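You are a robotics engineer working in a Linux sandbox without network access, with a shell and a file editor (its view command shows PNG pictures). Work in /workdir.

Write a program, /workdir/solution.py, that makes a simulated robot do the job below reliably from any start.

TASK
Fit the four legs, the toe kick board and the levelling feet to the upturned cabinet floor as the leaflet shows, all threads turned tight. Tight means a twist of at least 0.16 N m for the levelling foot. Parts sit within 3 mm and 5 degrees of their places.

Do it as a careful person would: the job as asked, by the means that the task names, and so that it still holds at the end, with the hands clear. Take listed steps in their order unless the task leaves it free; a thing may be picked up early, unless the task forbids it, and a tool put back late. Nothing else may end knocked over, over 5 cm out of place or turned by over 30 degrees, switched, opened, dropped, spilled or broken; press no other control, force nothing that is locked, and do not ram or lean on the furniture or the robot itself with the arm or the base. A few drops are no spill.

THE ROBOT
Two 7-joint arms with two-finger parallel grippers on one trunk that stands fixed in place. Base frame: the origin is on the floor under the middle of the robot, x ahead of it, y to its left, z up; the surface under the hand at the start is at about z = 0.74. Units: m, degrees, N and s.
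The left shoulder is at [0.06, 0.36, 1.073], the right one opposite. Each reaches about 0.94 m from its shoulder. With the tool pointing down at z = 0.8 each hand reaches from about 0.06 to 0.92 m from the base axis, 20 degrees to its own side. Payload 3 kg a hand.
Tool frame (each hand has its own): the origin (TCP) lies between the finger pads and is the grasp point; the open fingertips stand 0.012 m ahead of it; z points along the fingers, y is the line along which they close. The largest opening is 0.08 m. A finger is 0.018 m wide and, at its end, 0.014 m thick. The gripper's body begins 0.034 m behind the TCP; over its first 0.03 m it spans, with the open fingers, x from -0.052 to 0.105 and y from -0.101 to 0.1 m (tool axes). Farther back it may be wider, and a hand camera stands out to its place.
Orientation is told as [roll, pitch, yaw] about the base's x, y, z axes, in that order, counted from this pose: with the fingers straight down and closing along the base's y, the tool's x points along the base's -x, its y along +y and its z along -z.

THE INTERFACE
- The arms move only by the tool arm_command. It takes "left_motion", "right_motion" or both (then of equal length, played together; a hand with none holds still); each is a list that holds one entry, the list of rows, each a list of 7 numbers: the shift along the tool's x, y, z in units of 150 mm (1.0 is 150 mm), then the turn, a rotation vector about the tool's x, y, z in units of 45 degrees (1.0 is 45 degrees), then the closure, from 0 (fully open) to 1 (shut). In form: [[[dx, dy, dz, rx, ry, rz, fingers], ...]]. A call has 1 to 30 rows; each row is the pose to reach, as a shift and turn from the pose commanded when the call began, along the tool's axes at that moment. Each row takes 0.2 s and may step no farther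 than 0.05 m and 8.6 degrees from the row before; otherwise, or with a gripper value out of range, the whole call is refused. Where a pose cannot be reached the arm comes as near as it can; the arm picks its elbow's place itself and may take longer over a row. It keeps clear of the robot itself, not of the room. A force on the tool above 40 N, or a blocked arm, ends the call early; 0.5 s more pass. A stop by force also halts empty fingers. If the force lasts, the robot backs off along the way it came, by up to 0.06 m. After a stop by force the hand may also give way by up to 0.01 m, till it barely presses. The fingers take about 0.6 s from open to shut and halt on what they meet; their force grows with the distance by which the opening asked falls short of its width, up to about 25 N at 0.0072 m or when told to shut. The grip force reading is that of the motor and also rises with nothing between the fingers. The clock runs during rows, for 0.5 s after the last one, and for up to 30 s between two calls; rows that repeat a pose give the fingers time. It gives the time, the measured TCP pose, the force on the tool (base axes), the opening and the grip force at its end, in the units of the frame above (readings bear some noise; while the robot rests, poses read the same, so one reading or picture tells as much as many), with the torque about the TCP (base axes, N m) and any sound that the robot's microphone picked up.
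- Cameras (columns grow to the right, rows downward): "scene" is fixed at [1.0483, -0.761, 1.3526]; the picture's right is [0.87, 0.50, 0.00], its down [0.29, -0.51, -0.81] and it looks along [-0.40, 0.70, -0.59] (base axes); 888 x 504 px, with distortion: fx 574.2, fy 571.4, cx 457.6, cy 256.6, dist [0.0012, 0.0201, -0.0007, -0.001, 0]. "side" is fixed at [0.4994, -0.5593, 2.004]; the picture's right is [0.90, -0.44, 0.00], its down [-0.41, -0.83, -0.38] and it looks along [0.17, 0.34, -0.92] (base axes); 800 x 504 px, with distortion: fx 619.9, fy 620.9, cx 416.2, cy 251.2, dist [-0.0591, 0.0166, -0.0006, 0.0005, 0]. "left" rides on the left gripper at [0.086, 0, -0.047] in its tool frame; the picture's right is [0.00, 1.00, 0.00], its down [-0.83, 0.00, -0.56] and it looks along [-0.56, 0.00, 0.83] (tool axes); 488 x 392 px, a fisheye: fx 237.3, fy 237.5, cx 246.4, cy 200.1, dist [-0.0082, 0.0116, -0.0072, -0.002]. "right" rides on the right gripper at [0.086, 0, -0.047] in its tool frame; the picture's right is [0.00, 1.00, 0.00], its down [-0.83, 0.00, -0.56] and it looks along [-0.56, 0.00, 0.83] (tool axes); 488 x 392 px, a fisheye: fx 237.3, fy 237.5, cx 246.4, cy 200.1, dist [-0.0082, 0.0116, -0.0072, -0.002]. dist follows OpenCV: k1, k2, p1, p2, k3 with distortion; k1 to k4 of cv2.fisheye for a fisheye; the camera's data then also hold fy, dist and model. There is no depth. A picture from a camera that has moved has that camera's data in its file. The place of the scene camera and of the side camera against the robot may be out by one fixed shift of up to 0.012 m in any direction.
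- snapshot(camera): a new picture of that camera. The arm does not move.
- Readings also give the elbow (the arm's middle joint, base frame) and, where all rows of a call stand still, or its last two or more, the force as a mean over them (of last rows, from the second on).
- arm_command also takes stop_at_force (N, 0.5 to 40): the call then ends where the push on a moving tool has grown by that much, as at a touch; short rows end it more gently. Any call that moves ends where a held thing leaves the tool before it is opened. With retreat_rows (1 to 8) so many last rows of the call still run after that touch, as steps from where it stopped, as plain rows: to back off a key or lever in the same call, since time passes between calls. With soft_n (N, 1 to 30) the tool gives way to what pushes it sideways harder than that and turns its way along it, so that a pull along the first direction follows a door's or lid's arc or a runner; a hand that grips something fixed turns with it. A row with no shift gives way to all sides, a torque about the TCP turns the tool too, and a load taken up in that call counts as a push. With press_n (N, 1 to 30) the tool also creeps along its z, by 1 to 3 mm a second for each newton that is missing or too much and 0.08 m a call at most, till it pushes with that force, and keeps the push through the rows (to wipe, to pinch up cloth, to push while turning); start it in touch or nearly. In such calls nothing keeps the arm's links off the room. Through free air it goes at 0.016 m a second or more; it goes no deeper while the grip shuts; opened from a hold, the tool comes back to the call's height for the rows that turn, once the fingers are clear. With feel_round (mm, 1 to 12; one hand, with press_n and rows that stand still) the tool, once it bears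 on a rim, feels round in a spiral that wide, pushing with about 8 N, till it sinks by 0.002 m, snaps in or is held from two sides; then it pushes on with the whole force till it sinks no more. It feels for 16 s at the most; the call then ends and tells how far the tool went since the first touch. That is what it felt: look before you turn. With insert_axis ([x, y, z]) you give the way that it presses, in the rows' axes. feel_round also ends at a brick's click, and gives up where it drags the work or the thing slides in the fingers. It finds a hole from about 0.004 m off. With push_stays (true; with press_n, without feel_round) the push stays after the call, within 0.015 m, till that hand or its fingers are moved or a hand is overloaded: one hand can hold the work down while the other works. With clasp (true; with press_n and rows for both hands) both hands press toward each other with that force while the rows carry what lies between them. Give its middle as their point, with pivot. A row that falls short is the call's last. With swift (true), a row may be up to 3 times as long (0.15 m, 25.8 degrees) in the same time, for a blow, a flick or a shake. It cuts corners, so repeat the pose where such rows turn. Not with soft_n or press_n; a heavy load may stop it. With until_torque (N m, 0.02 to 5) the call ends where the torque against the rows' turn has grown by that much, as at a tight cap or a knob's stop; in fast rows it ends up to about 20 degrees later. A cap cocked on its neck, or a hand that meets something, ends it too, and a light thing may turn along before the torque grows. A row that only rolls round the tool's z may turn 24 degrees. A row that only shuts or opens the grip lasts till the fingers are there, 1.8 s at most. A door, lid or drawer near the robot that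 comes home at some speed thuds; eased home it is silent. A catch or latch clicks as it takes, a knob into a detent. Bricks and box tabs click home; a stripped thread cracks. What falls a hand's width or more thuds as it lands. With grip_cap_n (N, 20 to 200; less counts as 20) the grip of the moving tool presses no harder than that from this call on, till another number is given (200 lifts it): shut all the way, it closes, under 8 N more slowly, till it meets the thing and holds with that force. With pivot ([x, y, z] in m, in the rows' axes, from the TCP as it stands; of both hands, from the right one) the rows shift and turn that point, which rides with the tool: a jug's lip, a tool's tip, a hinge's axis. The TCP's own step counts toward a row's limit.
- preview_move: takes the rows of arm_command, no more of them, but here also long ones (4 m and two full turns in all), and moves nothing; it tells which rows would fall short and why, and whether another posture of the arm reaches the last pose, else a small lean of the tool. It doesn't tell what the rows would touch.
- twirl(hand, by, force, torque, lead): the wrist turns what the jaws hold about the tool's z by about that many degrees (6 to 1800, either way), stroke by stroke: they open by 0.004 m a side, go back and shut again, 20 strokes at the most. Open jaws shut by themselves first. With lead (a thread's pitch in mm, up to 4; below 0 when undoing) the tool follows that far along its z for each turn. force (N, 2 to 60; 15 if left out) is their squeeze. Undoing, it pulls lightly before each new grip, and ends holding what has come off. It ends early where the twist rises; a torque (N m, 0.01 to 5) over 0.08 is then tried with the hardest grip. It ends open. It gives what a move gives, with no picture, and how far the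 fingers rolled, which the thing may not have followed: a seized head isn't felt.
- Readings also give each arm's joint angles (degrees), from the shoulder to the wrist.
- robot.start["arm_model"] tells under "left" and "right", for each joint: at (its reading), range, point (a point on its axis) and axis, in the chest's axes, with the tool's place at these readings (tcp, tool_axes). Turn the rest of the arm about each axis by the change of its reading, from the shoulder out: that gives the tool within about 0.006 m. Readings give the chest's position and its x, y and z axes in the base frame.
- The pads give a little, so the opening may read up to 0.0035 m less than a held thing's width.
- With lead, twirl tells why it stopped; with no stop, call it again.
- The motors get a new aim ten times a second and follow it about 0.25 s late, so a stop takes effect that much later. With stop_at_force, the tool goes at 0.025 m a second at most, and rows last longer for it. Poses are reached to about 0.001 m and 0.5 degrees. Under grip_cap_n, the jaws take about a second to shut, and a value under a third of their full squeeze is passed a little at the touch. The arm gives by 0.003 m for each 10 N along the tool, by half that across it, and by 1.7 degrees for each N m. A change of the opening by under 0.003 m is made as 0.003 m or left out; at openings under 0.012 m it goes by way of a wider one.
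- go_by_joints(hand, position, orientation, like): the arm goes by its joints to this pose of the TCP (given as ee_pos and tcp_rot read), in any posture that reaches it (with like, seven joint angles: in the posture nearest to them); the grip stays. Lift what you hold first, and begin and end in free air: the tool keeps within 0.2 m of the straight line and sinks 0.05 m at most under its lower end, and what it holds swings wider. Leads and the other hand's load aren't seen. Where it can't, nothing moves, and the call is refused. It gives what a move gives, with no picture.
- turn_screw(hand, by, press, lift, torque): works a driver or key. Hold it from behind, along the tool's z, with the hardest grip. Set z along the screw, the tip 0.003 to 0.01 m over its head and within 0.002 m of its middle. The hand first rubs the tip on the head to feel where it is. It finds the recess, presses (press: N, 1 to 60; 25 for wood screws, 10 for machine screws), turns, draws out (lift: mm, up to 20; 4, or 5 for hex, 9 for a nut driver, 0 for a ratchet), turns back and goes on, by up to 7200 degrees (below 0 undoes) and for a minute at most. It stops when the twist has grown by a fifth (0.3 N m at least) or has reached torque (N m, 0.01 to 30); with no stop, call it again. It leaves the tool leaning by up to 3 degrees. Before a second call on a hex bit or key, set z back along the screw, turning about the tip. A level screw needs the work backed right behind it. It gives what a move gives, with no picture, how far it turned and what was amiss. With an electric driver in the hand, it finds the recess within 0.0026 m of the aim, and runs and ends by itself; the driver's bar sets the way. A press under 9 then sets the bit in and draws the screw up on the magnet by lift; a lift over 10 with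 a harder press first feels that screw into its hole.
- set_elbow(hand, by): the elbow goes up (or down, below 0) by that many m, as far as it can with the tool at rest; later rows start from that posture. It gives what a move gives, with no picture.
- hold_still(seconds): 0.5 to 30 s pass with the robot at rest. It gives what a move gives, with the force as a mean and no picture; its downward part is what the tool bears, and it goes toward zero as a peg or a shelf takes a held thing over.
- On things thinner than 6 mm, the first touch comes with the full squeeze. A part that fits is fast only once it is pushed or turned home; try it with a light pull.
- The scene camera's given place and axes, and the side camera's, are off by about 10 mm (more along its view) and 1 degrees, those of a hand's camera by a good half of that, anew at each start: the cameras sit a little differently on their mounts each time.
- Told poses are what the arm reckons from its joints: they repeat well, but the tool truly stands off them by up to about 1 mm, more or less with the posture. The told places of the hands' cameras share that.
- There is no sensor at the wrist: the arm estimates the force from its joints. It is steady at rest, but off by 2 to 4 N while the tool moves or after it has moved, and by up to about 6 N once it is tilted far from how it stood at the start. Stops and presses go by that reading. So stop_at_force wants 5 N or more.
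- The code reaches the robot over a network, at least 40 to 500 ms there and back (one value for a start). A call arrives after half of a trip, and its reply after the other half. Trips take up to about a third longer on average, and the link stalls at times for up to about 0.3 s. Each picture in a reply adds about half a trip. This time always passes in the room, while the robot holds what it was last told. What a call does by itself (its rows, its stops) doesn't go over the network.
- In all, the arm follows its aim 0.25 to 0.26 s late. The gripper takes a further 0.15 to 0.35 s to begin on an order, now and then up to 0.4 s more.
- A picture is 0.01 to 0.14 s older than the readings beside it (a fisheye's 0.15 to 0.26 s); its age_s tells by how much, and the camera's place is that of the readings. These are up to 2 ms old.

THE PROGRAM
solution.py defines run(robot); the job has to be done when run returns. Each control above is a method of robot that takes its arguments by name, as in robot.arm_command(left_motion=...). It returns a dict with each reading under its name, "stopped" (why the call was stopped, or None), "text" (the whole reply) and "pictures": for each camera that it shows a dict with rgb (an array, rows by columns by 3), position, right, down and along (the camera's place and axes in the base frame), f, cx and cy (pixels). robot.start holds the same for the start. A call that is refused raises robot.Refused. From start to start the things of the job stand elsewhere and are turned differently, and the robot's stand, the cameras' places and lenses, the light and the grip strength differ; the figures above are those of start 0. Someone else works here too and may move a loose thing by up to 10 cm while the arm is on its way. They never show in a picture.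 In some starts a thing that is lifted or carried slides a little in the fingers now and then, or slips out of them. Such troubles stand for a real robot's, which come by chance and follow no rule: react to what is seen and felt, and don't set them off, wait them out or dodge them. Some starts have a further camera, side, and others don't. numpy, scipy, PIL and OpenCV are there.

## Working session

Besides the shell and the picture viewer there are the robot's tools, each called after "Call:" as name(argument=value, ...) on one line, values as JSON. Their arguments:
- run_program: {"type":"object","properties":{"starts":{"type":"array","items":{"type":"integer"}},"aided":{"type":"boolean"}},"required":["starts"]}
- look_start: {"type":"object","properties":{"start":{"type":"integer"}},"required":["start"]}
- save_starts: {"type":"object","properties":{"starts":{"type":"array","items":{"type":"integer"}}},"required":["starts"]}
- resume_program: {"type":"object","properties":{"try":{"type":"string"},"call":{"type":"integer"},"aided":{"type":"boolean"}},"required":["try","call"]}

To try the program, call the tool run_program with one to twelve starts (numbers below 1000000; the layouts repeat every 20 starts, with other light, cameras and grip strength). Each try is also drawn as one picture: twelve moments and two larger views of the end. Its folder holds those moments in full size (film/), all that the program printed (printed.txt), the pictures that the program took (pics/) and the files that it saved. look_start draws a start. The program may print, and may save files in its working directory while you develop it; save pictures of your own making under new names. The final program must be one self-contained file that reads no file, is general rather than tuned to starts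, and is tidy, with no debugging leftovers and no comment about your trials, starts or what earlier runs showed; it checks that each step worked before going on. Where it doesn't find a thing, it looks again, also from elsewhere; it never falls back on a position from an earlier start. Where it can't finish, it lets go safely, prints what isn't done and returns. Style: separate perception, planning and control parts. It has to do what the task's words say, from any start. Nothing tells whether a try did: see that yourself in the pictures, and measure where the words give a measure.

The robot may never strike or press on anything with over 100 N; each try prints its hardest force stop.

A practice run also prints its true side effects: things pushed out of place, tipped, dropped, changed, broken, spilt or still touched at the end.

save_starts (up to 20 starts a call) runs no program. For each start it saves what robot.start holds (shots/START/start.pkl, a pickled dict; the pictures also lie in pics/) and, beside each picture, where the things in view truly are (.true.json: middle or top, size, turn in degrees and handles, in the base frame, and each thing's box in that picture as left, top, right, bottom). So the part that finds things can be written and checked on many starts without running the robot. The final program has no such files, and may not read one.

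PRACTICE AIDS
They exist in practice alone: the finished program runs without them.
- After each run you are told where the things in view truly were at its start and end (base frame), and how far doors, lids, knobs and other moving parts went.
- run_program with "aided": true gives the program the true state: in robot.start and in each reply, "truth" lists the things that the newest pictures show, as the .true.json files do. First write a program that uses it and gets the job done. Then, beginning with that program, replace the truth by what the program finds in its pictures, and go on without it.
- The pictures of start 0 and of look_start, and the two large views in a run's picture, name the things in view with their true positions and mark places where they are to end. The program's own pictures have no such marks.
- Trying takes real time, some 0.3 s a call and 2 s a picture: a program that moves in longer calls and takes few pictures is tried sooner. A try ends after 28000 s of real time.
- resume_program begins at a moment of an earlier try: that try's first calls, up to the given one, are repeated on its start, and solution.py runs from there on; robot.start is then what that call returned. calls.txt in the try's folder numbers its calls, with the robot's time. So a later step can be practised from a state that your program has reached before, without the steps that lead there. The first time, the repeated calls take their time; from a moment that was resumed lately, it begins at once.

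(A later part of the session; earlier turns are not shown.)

Call:
resume_program(try="069_start165", call=436, aided=true)

```text
start 165: the program ran to its end; ended at 879 s after 59 calls; force stops 0; side effects: none; picture: runs/070_start165/film.png
truly, at the start (base frame, m): cabinet floor middle [0.728, -0.186, 0.76], turned -84.0 degrees; cabinet leg middle [0.655, 0.135, 0.798], turned -90.0 degrees; cabinet leg middle [0.725, 0.135, 0.798], turned -90.0 degrees; cabinet leg middle [0.795, 0.135, 0.798], turned -90.0 degrees; cabinet leg middle [0.865, 0.135, 0.798], turned -90.0 degrees; toe kick board middle [0.76, -0.473, 0.794], turned 180.0 degrees; levelling foot middle [0.655, 0.065, 0.765], turned -90.0 degrees; levelling foot middle [0.725, 0.065, 0.765], turned -90.0 degrees; levelling foot middle [0.795, 0.065, 0.765], turned -90.0 degrees; levelling foot middle [0.865, 0.065, 0.765], turned -90.0 degrees
truly, at the end (base frame, m): cabinet floor middle [0.697, -0.204, 0.76], turned -90.0 degrees; cabinet leg middle [0.772, -0.309, 0.808], turned -92.0 degrees; cabinet leg middle [0.622, -0.309, 0.808], turned -91.0 degrees; cabinet leg middle [0.621, -0.099, 0.808], turned -92.0 degrees; cabinet leg middle [0.771, -0.099, 0.808], turned -92.0 degrees; toe kick board middle [0.784, -0.203, 0.804], turned -90.0 degrees; levelling foot middle [0.622, -0.309, 0.848], turned -121.0 degrees; levelling foot middle [0.772, -0.309, 0.848], turned -123.0 degrees; levelling foot middle [0.621, -0.099, 0.848], turned -121.0 degrees; levelling foot middle [0.771, -0.099, 0.848], turned -121.0 degrees; leaflet middle [1.03, -0.3, 0.873], turned -89.0 degrees
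[0.622, -0.309, 0.848] -30:0.12 -30:0.44 -30:0.59 -30:0.69 -30:0.66
[0.772, -0.308, 0.848] -31:0.11 -31:0.33 -31:0.54 -30:0.66 -31:0.72
[0.621, -0.099, 0.848] -29:0.19 -29:0.45 -29:0.64 -29:0.81 -29:0.65
[0.771, -0.099, 0.848] -19:0.17 -21:0.43 -24:0.51 -27:0.55 -30:0.57
```

View /workdir/runs/069_start168/film.png

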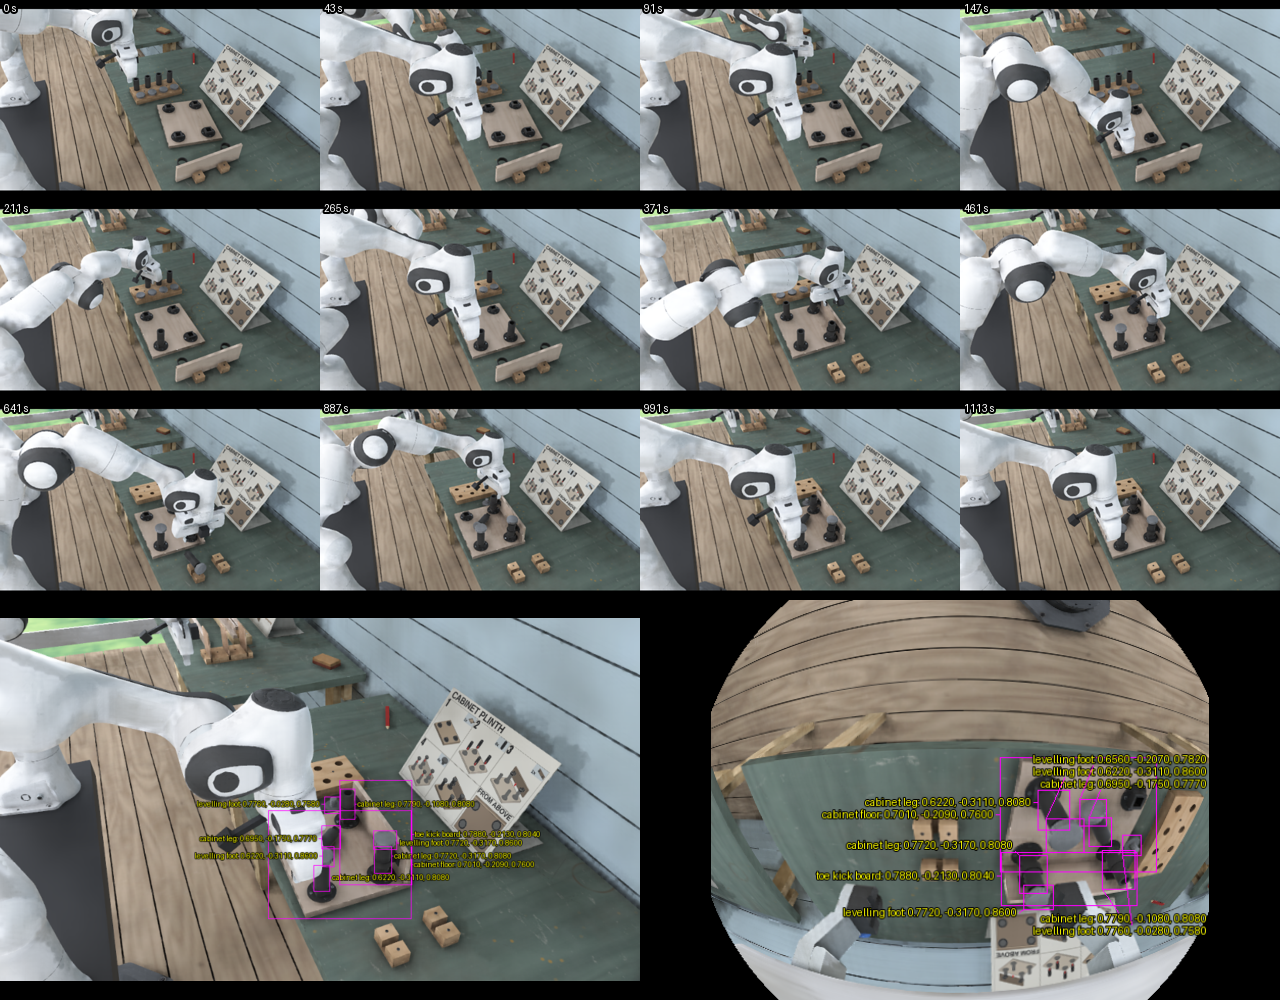

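```bash
cd /workdir && ls && wc -l src/* && cat build.sh
```

```text
a_board.txt
a_foot.txt
a_leg.txt
brief.sh
build.sh
cal.pkl
cam.py
col.py
debug.py
dev.py
dims.pkl
dims.py
ev.py
ev2.py
ev3.py
exp1.py
exp2.py
exp3.py
exp4.py
exp5.py
exp6.py
final_candidate.py
final_candidate2.py
final_candidate3.py
final_candidate4.py
final_candidate5.py
fit0.py
h_drop.py
h_flip.py
h_res.py
h_tw.py
lg.py
m.png
mont.py
o.png
o1.txt
o2.txt
out.txt
pics
plib.py
probe_steps.py
runs
shots
solution.py
src
src_bak1
src_bak2
src_bak3
src_bak4
src_bak5
src_bak6
src_bak7
src_bak8
start0
surv.py
t1.py
t10.py
t11.py
t12.py
t13.py
t14.py
t15.py
t16.py
t17.py
t18.py
t19.py
t2.py
t20.py
t21.py
t22.py
t23.py
t24.py
t25.py
t26.py
t27.py
t28.py
t29.py
t3.py
t30.py
t31.py
t31_base.txt
t31_new.txt
t32.py
t33.py
t34.py
t35.py
t36.py
t37.py
t4.py
t5.py
t6.py
t7.py
t8.py
t9.py
xlib.py
z.py
  227 src/p1_model.py
  714 src/p2_perception.py
  453 src/p3_planning.py
  168 src/p4_control.py
  488 src/p5_job.py
 2050 total
#!/bin/bash
# build.sh [final | hookfile]
cd /workdir
cat src/p*.py > solution.py
if [ "$1" != final ]; then if [ -n "$1" ]; then sed "/^#HOOK/r $1" debug.py >> solution.py; else cat debug.py >> solution.py; fi; fi
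python -c "import solution" && rm -rf __pycache__
```

```bash
cd /workdir && ./build.sh final && cmp solution.py final_candidate5.py; cat src/p5_job.py
```

```text
# =============================================================================================
# The job
# =============================================================================================

TIGHTENING_TORQUE = 0.38  # the 0.16 N m that are asked for, with a wide margin for the error of the reading
HOLD_DOWN_FORCE, STROKE, MOST_STROKES, TIP_OPENING = 12, 240, 8, 0.036
MOST_STEPS, GRIP_PLAY = 90, 6
SEARCH_SPOTS = [(0.72, -0.2), (0.72, 0.1), (0.72, -0.5), (0.72, 0.35), (0.88, -0.3), (0.88, 0.2), (0.7, -0.7)]


class CannotGoOn(Exception):
    """The job cannot be finished."""


class Job:
    """The leaflet's steps: the legs, the board, the feet."""

    def __init__(self, robot):
        self.arms = [Arm(robot, "right"), Arm(robot, "left")]
        self.scene = Scene()
        self.planner = Planner(self.scene, self.arms)
        self.working_place, self.redone = None, Counter()
        self.screwed, self.tight, self.passed = set(), set(), set()

    def do(self):
        """Takes one step after the other, each chosen from how things stand after the last."""
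        for _ in range(MOST_STEPS):
            try:
                if not self.step():
                    return
            except Mishap as mishap:
                print("Trying again:", mishap)
        raise CannotGoOn("too much went wrong")

    def step(self):
        """Does what is to be done next.  Returns False when there is nothing left."""
        scene = self.scene
        for arm in self.arms:
            self.free(arm)
        if self.working_place is None:
            self.survey()
        if scene.board.lost:
            self.passed.clear()  # its fall may have knocked a leg askew
        while scene.lost:
            self.find(min(scene.lost, key=scene.things.index))
        if any(foot.place is None for foot in self.screwed):
            raise CannotGoOn("a leg has fallen out with its foot screwed in")
        for kind, parts in scene.stages.items():
            if any(part.place is None for part in parts):
                self.move_one_of(scene.loose(kind))
                return True
        for kind, parts in scene.stages.items():
            slack = [part for part in parts if kind == "foot" and part not in self.tight]
            if (scene.loose(kind) or slack) and not self.floor_is_handy():
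                self.draw_floor()
            elif scene.loose(kind):
                self.move_one_of(scene.loose(kind))
            elif slack:
                self.tighten(slack[0])
            elif not self.passed >= set(parts):
                self.inspect(parts)
            else:
                continue
            return True
        return False

    def move_one_of(self, parts):
        move = self.first_possible(self.planner.next_moves(parts))
        self.passed -= {move.part, *parts}
        self.tight -= {move.part, *parts}
        if isinstance(move, Drag):
            self.drag(move)
        else:
            self.carry(move)

    def stand_clear(self):
        """Leaves both hands empty and away from the work."""
        for _ in range(3):
            try:
                for arm in self.arms:
                    self.free(arm)
                self.make_way()
                return
            except Mishap as mishap:
                print("While drawing back:", mishap)

    def left_to_do(self):
        """In words, what has not been done."""
        counts = Counter(part.kind for parts in self.scene.stages.values() for part in parts
                         if part.lost or part not in self.passed)
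        return ", ".join(f"{count} x {kind}" for kind, count in counts.items())

    # ---- Getting about

    def travel(self, arm, goal):
        """Takes an arm to a pose over whatever is in the way, the other arm being out of its way."""
        self.make_way(arm)
        self.pass_over(arm, goal)

    def pass_over(self, arm, goal):
        obstacles, opening = Obstacles(self.scene.known(arm.load)), arm.coming_opening()
        if not obstacles.admit(arm.reach, goal, opening):
            raise Mishap(f"there is no room where the {arm.name} hand was to go")
        crossing = route(arm.reach, arm.pose, goal, opening, obstacles, arm.load)
        step = NEAR_STEP if arm.load else FREE_STEP
        arm.follow([(crossing[:1], NEAR_STEP), (crossing, step), ([goal], NEAR_STEP)])

    def make_way(self, arm=None):
        for other in self.arms:
            if other is not arm and distance(other.pose, other.reach.rest) > 0.02:
                self.pass_over(other, other.reach.rest)

    def nearest_arm(self, position):
        return max(self.arms, key=lambda arm: arm.reach.spare(tool_at([*position[:2], 0.9])))

    def first_possible(self, moves):
        """The first of some moves whose poses the arm says that it reaches."""
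        for move in moves:
            arm = move.arm
            self.make_way(arm)
            stops = [arm.pose, raised(move.start, HOVER), move.start, raised(move.end, HOVER), move.end]
            if arm.can_follow([pose for a, b in zip(stops, stops[1:]) for pose in arm.reach.between(a, b, 6)[1:]]):
                return move
            self.planner.failed_tools.append(move.start)
        raise CannotGoOn("a part lies where no hand can take it")

    # ---- Looking

    def look(self, arm):
        self.scene.views.append(arm.look())
        return self.scene.views[-1]

    def look_around(self, spot, arm=None):
        arm, views = arm or self.nearest_arm(spot), []
        arm.aim_opening(FULL_OPENING)
        for pose in arm.reach.vantages(spot):
            self.travel(arm, pose)
            views.append(self.look(arm))
        return views

    def survey(self):
        """Finds out how each camera sits on its hand, and where everything is."""
        scene = self.scene
        views = [view for arm in self.arms for view in self.calibrate(arm)]
        for thing in (scene.rack, scene.board):
            scene.search(views, thing)
            thing.lose()
        views = self.find(scene.rack)
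        scene.take_stock(views, scene.legs)
        scene.take_stock(views, scene.feet)
        views = self.find(scene.board)
        if not scene.search(views, scene.holder, [standing("holder", scene.board.pose)]):
            self.find(scene.holder)
        scene.note_place(scene.board)
        self.working_place = self.planner.working_place()
        if self.working_place is None:
            raise CannotGoOn("there is no room for the cabinet floor within reach")

    def calibrate(self, arm):
        floor = self.scene.floor
        for spot in ([] if floor.pose is None else [floor.pose[:2, 3]]) + SEARCH_SPOTS:
            views = self.look_around(spot, arm)
            if self.scene.search(views, floor, camera=arm.camera):
                return views
        raise CannotGoOn("the cabinet floor is not to be seen")

    def find(self, thing):
        """Looks for a thing where it was last, then all over the table.  Returns the views that show it."""
        scene, spots = self.scene, list(SEARCH_SPOTS)
        guesses = [place.pose() for place in scene.free_places(thing.kind)]
        if thing.pose is not None:
            last = thing.pose[:2, 3]
            spots = [last] + sorted(spots, key=lambda spot: np.linalg.norm(spot - last))
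            guesses.append(thing.pose)
        for spot in spots:
            views = self.look_around(spot)
            for other in (scene.floor, scene.rack):
                if other in scene.known(thing):
                    scene.refit(views, other, CLEARLY_SEEN)
            if not scene.search(views, thing, guesses):
                continue
            if np.linalg.norm(thing.pose[:2, 3] - spot) > 0.08:
                views = self.look_around(thing.pose[:2, 3])
                if not scene.search(views, thing, [thing.pose]):
                    thing.lose()
                    continue
            scene.note_place(thing)
            return views
        raise CannotGoOn(f"a {thing.kind} is not to be found")

    def confirm(self, view, thing):
        """Corrects the poses of a thing and of what it sits on.  What isn't there counts as lost."""
        for checked in dict.fromkeys([thing.root, thing]):
            if self.scene.is_missing(view, checked):
                place = checked.place
                checked.lose()
                if place and place.base:
                    self.confirm(view, place.base)
                raise Mishap(f"the {checked.kind} is not where it was")

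    def inspect(self, parts):
        """Looks at some parts from several sides.  What doesn't sit true is to be done again."""
        scene = self.scene
        views = self.look_around(scene.floor.pose[:2, 3])
        if not scene.refit(views, scene.floor):
            scene.floor.lose()
            return
        for part in parts:
            if not scene.refit(views, part):
                part.lose()
            elif scene.misfit(part) < 0.7 + 0.15 * self.redone[part]:
                self.passed.add(part)
            else:
                self.redone[part] += 1
                self.tight.discard(part)
                if part.kind != "foot":
                    part.place = None

    # ---- Taking and letting go

    def grasp(self, move):
        """Hovers over a thing, looks where it is now, goes down around it and shuts the fingers.

        Returns the hold: where the tool then is against the thing.
        """
        arm, part, approach = move.arm, move.part, move.grasp.approach
        arm.aim_opening(move.grasp.opening)
        self.travel(arm, raised(part.pose @ approach, HOVER))
        for _ in range(3):
            before = part.pose
            self.confirm(self.look(arm), part)
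            goal = clear_over(part.place.base, part.pose @ approach) if part.place else part.pose @ approach
            arm.go(raised(goal, HOVER))
            if distance(before, part.pose) < 0.005:
                break
        arm.at_work = True
        step = FEELING_STEP if part.place or part is self.scene.floor else CREEPING_STEP
        there = any(arm.feel_toward([goal], force, step) for force in (10, 12)) or distance(arm.pose, goal) < 0.006
        hold = invert(part.pose) @ arm.pose if approach is move.grasp.hold else move.grasp.hold
        if not (there and arm.shut()):
            self.planner.failed_tools.append(goal)
            part.lose()
            raise Mishap(f"the fingers did not get round the {part.kind}")
        return hold

    def let_go(self, arm):
        """Opens the fingers and draws back."""
        arm.release(min(arm.opening + FINGER_ROOM, FULL_OPENING))
        arm.go(raised(arm.pose, HOVER))
        arm.at_work = False

    def free(self, arm):
        """After a mishap: gets rid of what a hand still holds in the best way that works, and draws back."""
        for way in (self.put_back, self.put_aside, self.set_down):
            try:
                if arm.load:
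                    way(arm)
            except Mishap as mishap:
                print("Trying another way:", mishap)
        if arm.at_work:
            self.let_go(arm)

    def put_back(self, arm):
        self.check_hold(arm, self.look(arm))
        self.put(self.planner.moves(arm.load, self.scene.free(self.scene.stands[arm.load.kind])))

    def put_aside(self, arm):
        self.put(self.planner.moves(arm.load, self.planner.places_aside(arm.load)))

    def set_down(self, arm, height=TABLE_Z + FINGERTIP):
        """Lowers a held part till it rests on something or the tool is at a height, and lets go."""
        arm.load.lose()
        goal = raised(arm.pose, height - arm.pose[2, 3])
        if not arm.feel_toward([goal], 8, CREEPING_STEP):
            arm.feel_toward([goal], 6, CREEPING_STEP)
        self.let_go(arm)

    # ---- The floor

    def floor_is_handy(self):
        """The bare floor is set square with care; once it bears parts, it is not drawn for a small turn."""
        floor = self.scene.floor
        askew = 10 if self.scene.riders(floor) else 3 + self.redone[floor]
        return self.planner.is_handy(self.working_place.pose(), askew)

    def draw_floor(self):
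        """Draws the floor to where the hands can work straight down at all four sockets."""
        floor, goal = self.scene.floor, self.working_place.pose()
        move = self.first_possible(self.planner.moves(floor, [self.working_place], grasps=floor_grasps(self.scene)))
        arm, hold, start = move.arm, self.grasp(move), floor.pose
        self.redone[floor] += 1
        there = arm.feel_toward([pose @ hold for pose in spaced([start, goal], 0.01)], 25)
        self.scene.move(floor, arm.pose @ invert(hold))
        if there and distance(start, goal) < 0.03:  # turned on the spot, the floor lags behind the fingers
            lag = np.clip(wrap(yaw_of(goal) - yaw_of(start)), -GRIP_PLAY, GRIP_PLAY)
            arm.feel_toward([arm.pose @ turn(arm.pose[2, :3], lag)], 25)
        self.let_go(arm)
        self.confirm(self.look(arm), floor)

    # ---- Carrying a part to its place

    def carry(self, move):
        arm, part = move.arm, move.part
        astray = part.place is None
        depth = 0.02 if astray else part.place.depth
        arm.take(part, self.grasp(move))
        self.lift(arm, depth + 0.015)
        if not move.place.base:
            self.lay_down(move)
            return
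        view = self.look(arm)
        if part.kind == "board" and astray:
            self.scene.refit_way_up(view, part)
        self.check_hold(arm, view, spigot=True)
        self.put(itertools.chain(self.planner.moves(part, [move.place]), self.planner.next_moves([part])))

    def lift(self, arm, height):
        """Lifts a part.  A grasp that does not bear it is distrusted from then on."""
        tool = arm.pose
        try:
            arm.go(raised(tool, height), SLOW_STEP)
        except Mishap:
            self.planner.failed_tools.append(tool)
            raise

    def put(self, moves):
        """Puts down a held part by the first of some moves."""
        move = next(moves, None)
        if move is None:
            raise Mishap("there is no way to put the part down as it is held")
        try:
            (self.insert if move.place.base else self.lay_down)(move)
        except Mishap:
            if move.arm.load:
                self.planner.failed_tools.append(move.end)
            raise

    def lay_down(self, move):
        goal = move.place.pose(move.yaw) @ move.arm.hold
        self.travel(move.arm, raised(goal, 0.035))
        self.set_down(move.arm, goal[2, 3] - 0.001)

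    def drag(self, drag):
        """Draws a part out of a corner with the fingertips pressed on top of it."""
        arm = drag.arm
        arm.aim_opening(CRADLE_OPENING)
        self.planner.failed_tools.append(drag.start)
        self.travel(arm, raised(drag.start, 0.03))
        drag.part.lose()
        arm.at_work = True
        arm.feel_toward([raised(drag.start, -0.005)], 8, CREEPING_STEP)
        arm.press_toward(shift(drag.end[:3, 3] - drag.start[:3, 3]) @ arm.pose, 7)
        arm.go(raised(arm.pose, HOVER))
        arm.at_work = False

    def check_hold(self, arm, view, spigot=False):
        """Sees how the part lies in the fingers now."""
        part = arm.load
        if not self.scene.refit_held(view, part):
            arm.wait(0.5)
            raise Mishap(f"the {part.kind} does not lie in the fingers as it should")
        if spigot and part.kind == "leg":
            self.scene.refit_spigot([view], part, WELL_SEEN)
        arm.hold = invert(part.pose) @ arm.pose

    def insert(self, move):
        """Lines a held part up over its place by sight, pushes it home and lets go."""
        arm, part, place = move.arm, move.part, move.place

        def above(height, twist=0, veers=0):
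            return raised(place.pose(move.yaw + twist), height) @ np.linalg.matrix_power(place.veer, veers) @ arm.hold

        def line_up(height):
            view = self.look(arm)
            self.check_hold(arm, view)
            self.confirm(view, place.base.root)
            if place.base.place:
                self.scene.refit([view], place.base, CLEARLY_SEEN)
            arm.go(above(height))

        def height():
            return part.pose[2, 3] - place.pose()[2, 3]

        def push(goal):
            return arm.feel_toward([goal], 10) or arm.feel_toward([goal], 14)

        self.travel(arm, above(place.depth + 0.03))
        line_up(place.depth + 0.006)
        for attempt in range(4):
            line_up(place.depth + 0.003)
            for twist in self.planner.twists(move):
                if twist:
                    arm.go(above(height() + 0.003, twist), SLOW_STEP)
                push(above(0.007, twist))
                if height() < 0.009:
                    break
            if attempt and height() > place.depth - 0.003:
                arm.feel_for_hole(12)
            if height() < place.depth - 0.003:
                push(above(0.007, twist, 1 + attempt // 2))
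                push(above(-0.002, twist, 1 + attempt // 2))
            self.check_hold(arm, self.look(arm))
            if height() < 0.0012 + 0.001 * attempt:
                break
            arm.go(above(place.depth + 0.006), SLOW_STEP)
        else:
            place.base.root.lose()
            raise Mishap(f"the {part.kind} would not go in")
        if part.kind == "board":
            arm.feel_toward([above(height() + 0.001)], 10)
        part.place = place
        self.let_go(arm)
        self.confirm(self.look(arm), part)

    # ---- Tightening

    def tighten(self, foot):
        """Screws a foot in stroke by stroke and, once it sinks no more, feels whether it is tight."""
        arm = self.nearest_arm(foot.pose[:3, 3])
        self.look_down_at(arm, foot)
        self.travel(arm, self.wound_back(arm, foot, 0.03))
        arm.at_work = True
        for _ in range(MOST_STROKES):
            if self.stroke(arm, foot) > 0.7 * THREAD_PITCH * STROKE / 360:
                self.screwed.add(foot)
            elif self.is_tight(arm, foot):
                self.tight.add(foot)
                break
        arm.go(raised(arm.pose, 0.03))
        arm.at_work = False
        self.look_down_at(arm, foot)

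    def over_foot(self, foot, height):
        """The point on the axis of a foot's socket at a height over the foot."""
        return np.append(self.scene.true_seat(foot)[:2, 3], foot.pose[2, 3] + FOOT_THICKNESS + height)

    def wound_back(self, arm, foot, height):
        """The tool pose over a foot from which the wrist has a whole stroke ahead of it."""
        tool = tool_at(self.over_foot(foot, height))
        return tool @ turn(Z, arm.reach.roll(tool) - STROKE / 2)

    def look_down_at(self, arm, foot):
        position = self.over_foot(foot, 0.04)
        arm.aim_opening(2 * FOOT_RADIUS + FINGER_ROOM)
        self.travel(arm, tool_at(position, arm.reach.heading(position)))
        self.confirm(self.look(arm), foot)

    def stroke(self, arm, foot):
        """Turns a foot with the fingertips pressed on top, which keeps the loose leg down in its socket.

        Returns how far the foot sank.
        """
        def height_by_touch():
            return arm.pose[2, 3] - FINGERTIP - FOOT_THICKNESS

        arm.aim_opening(TIP_OPENING)
        arm.go(self.wound_back(arm, foot, FINGERTIP + 0.008))
        arm.press(HOLD_DOWN_FORCE)
        before = height_by_touch()
        if abs(before - foot.pose[2, 3]) > 0.006:
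            foot.lose()
            raise Mishap("the fingertips did not come down on the foot")
        arm.roll(STROKE, press_n=HOLD_DOWN_FORCE)
        foot.pose = raised(foot.pose, height_by_touch() - foot.pose[2, 3])
        arm.go(raised(arm.pose, 0.014))
        arm.roll(-STROKE)
        return before - foot.pose[2, 3]

    def is_tight(self, arm, foot):
        """Takes a foot by its rim and turns it till the twist rises.  Returns whether it did."""
        arm.aim_opening(2 * FOOT_RADIUS + FINGER_ROOM)
        arm.go(self.wound_back(arm, foot, FINGERTIP + 0.008))
        if not any(arm.feel_toward([self.wound_back(arm, foot, 0)], force) for force in (10, 12)):
            raise Mishap("the fingers did not get round the foot")
        met = arm.meets_twist(TIGHTENING_TORQUE)
        arm.go(self.wound_back(arm, foot, FINGERTIP + 0.008))
        return met


def run(robot):
    job = Job(robot)
    try:
        job.do()
    except CannotGoOn as reason:
        print(f"Not done, since {reason}: {job.left_to_do()}")
    job.stand_clear()
```

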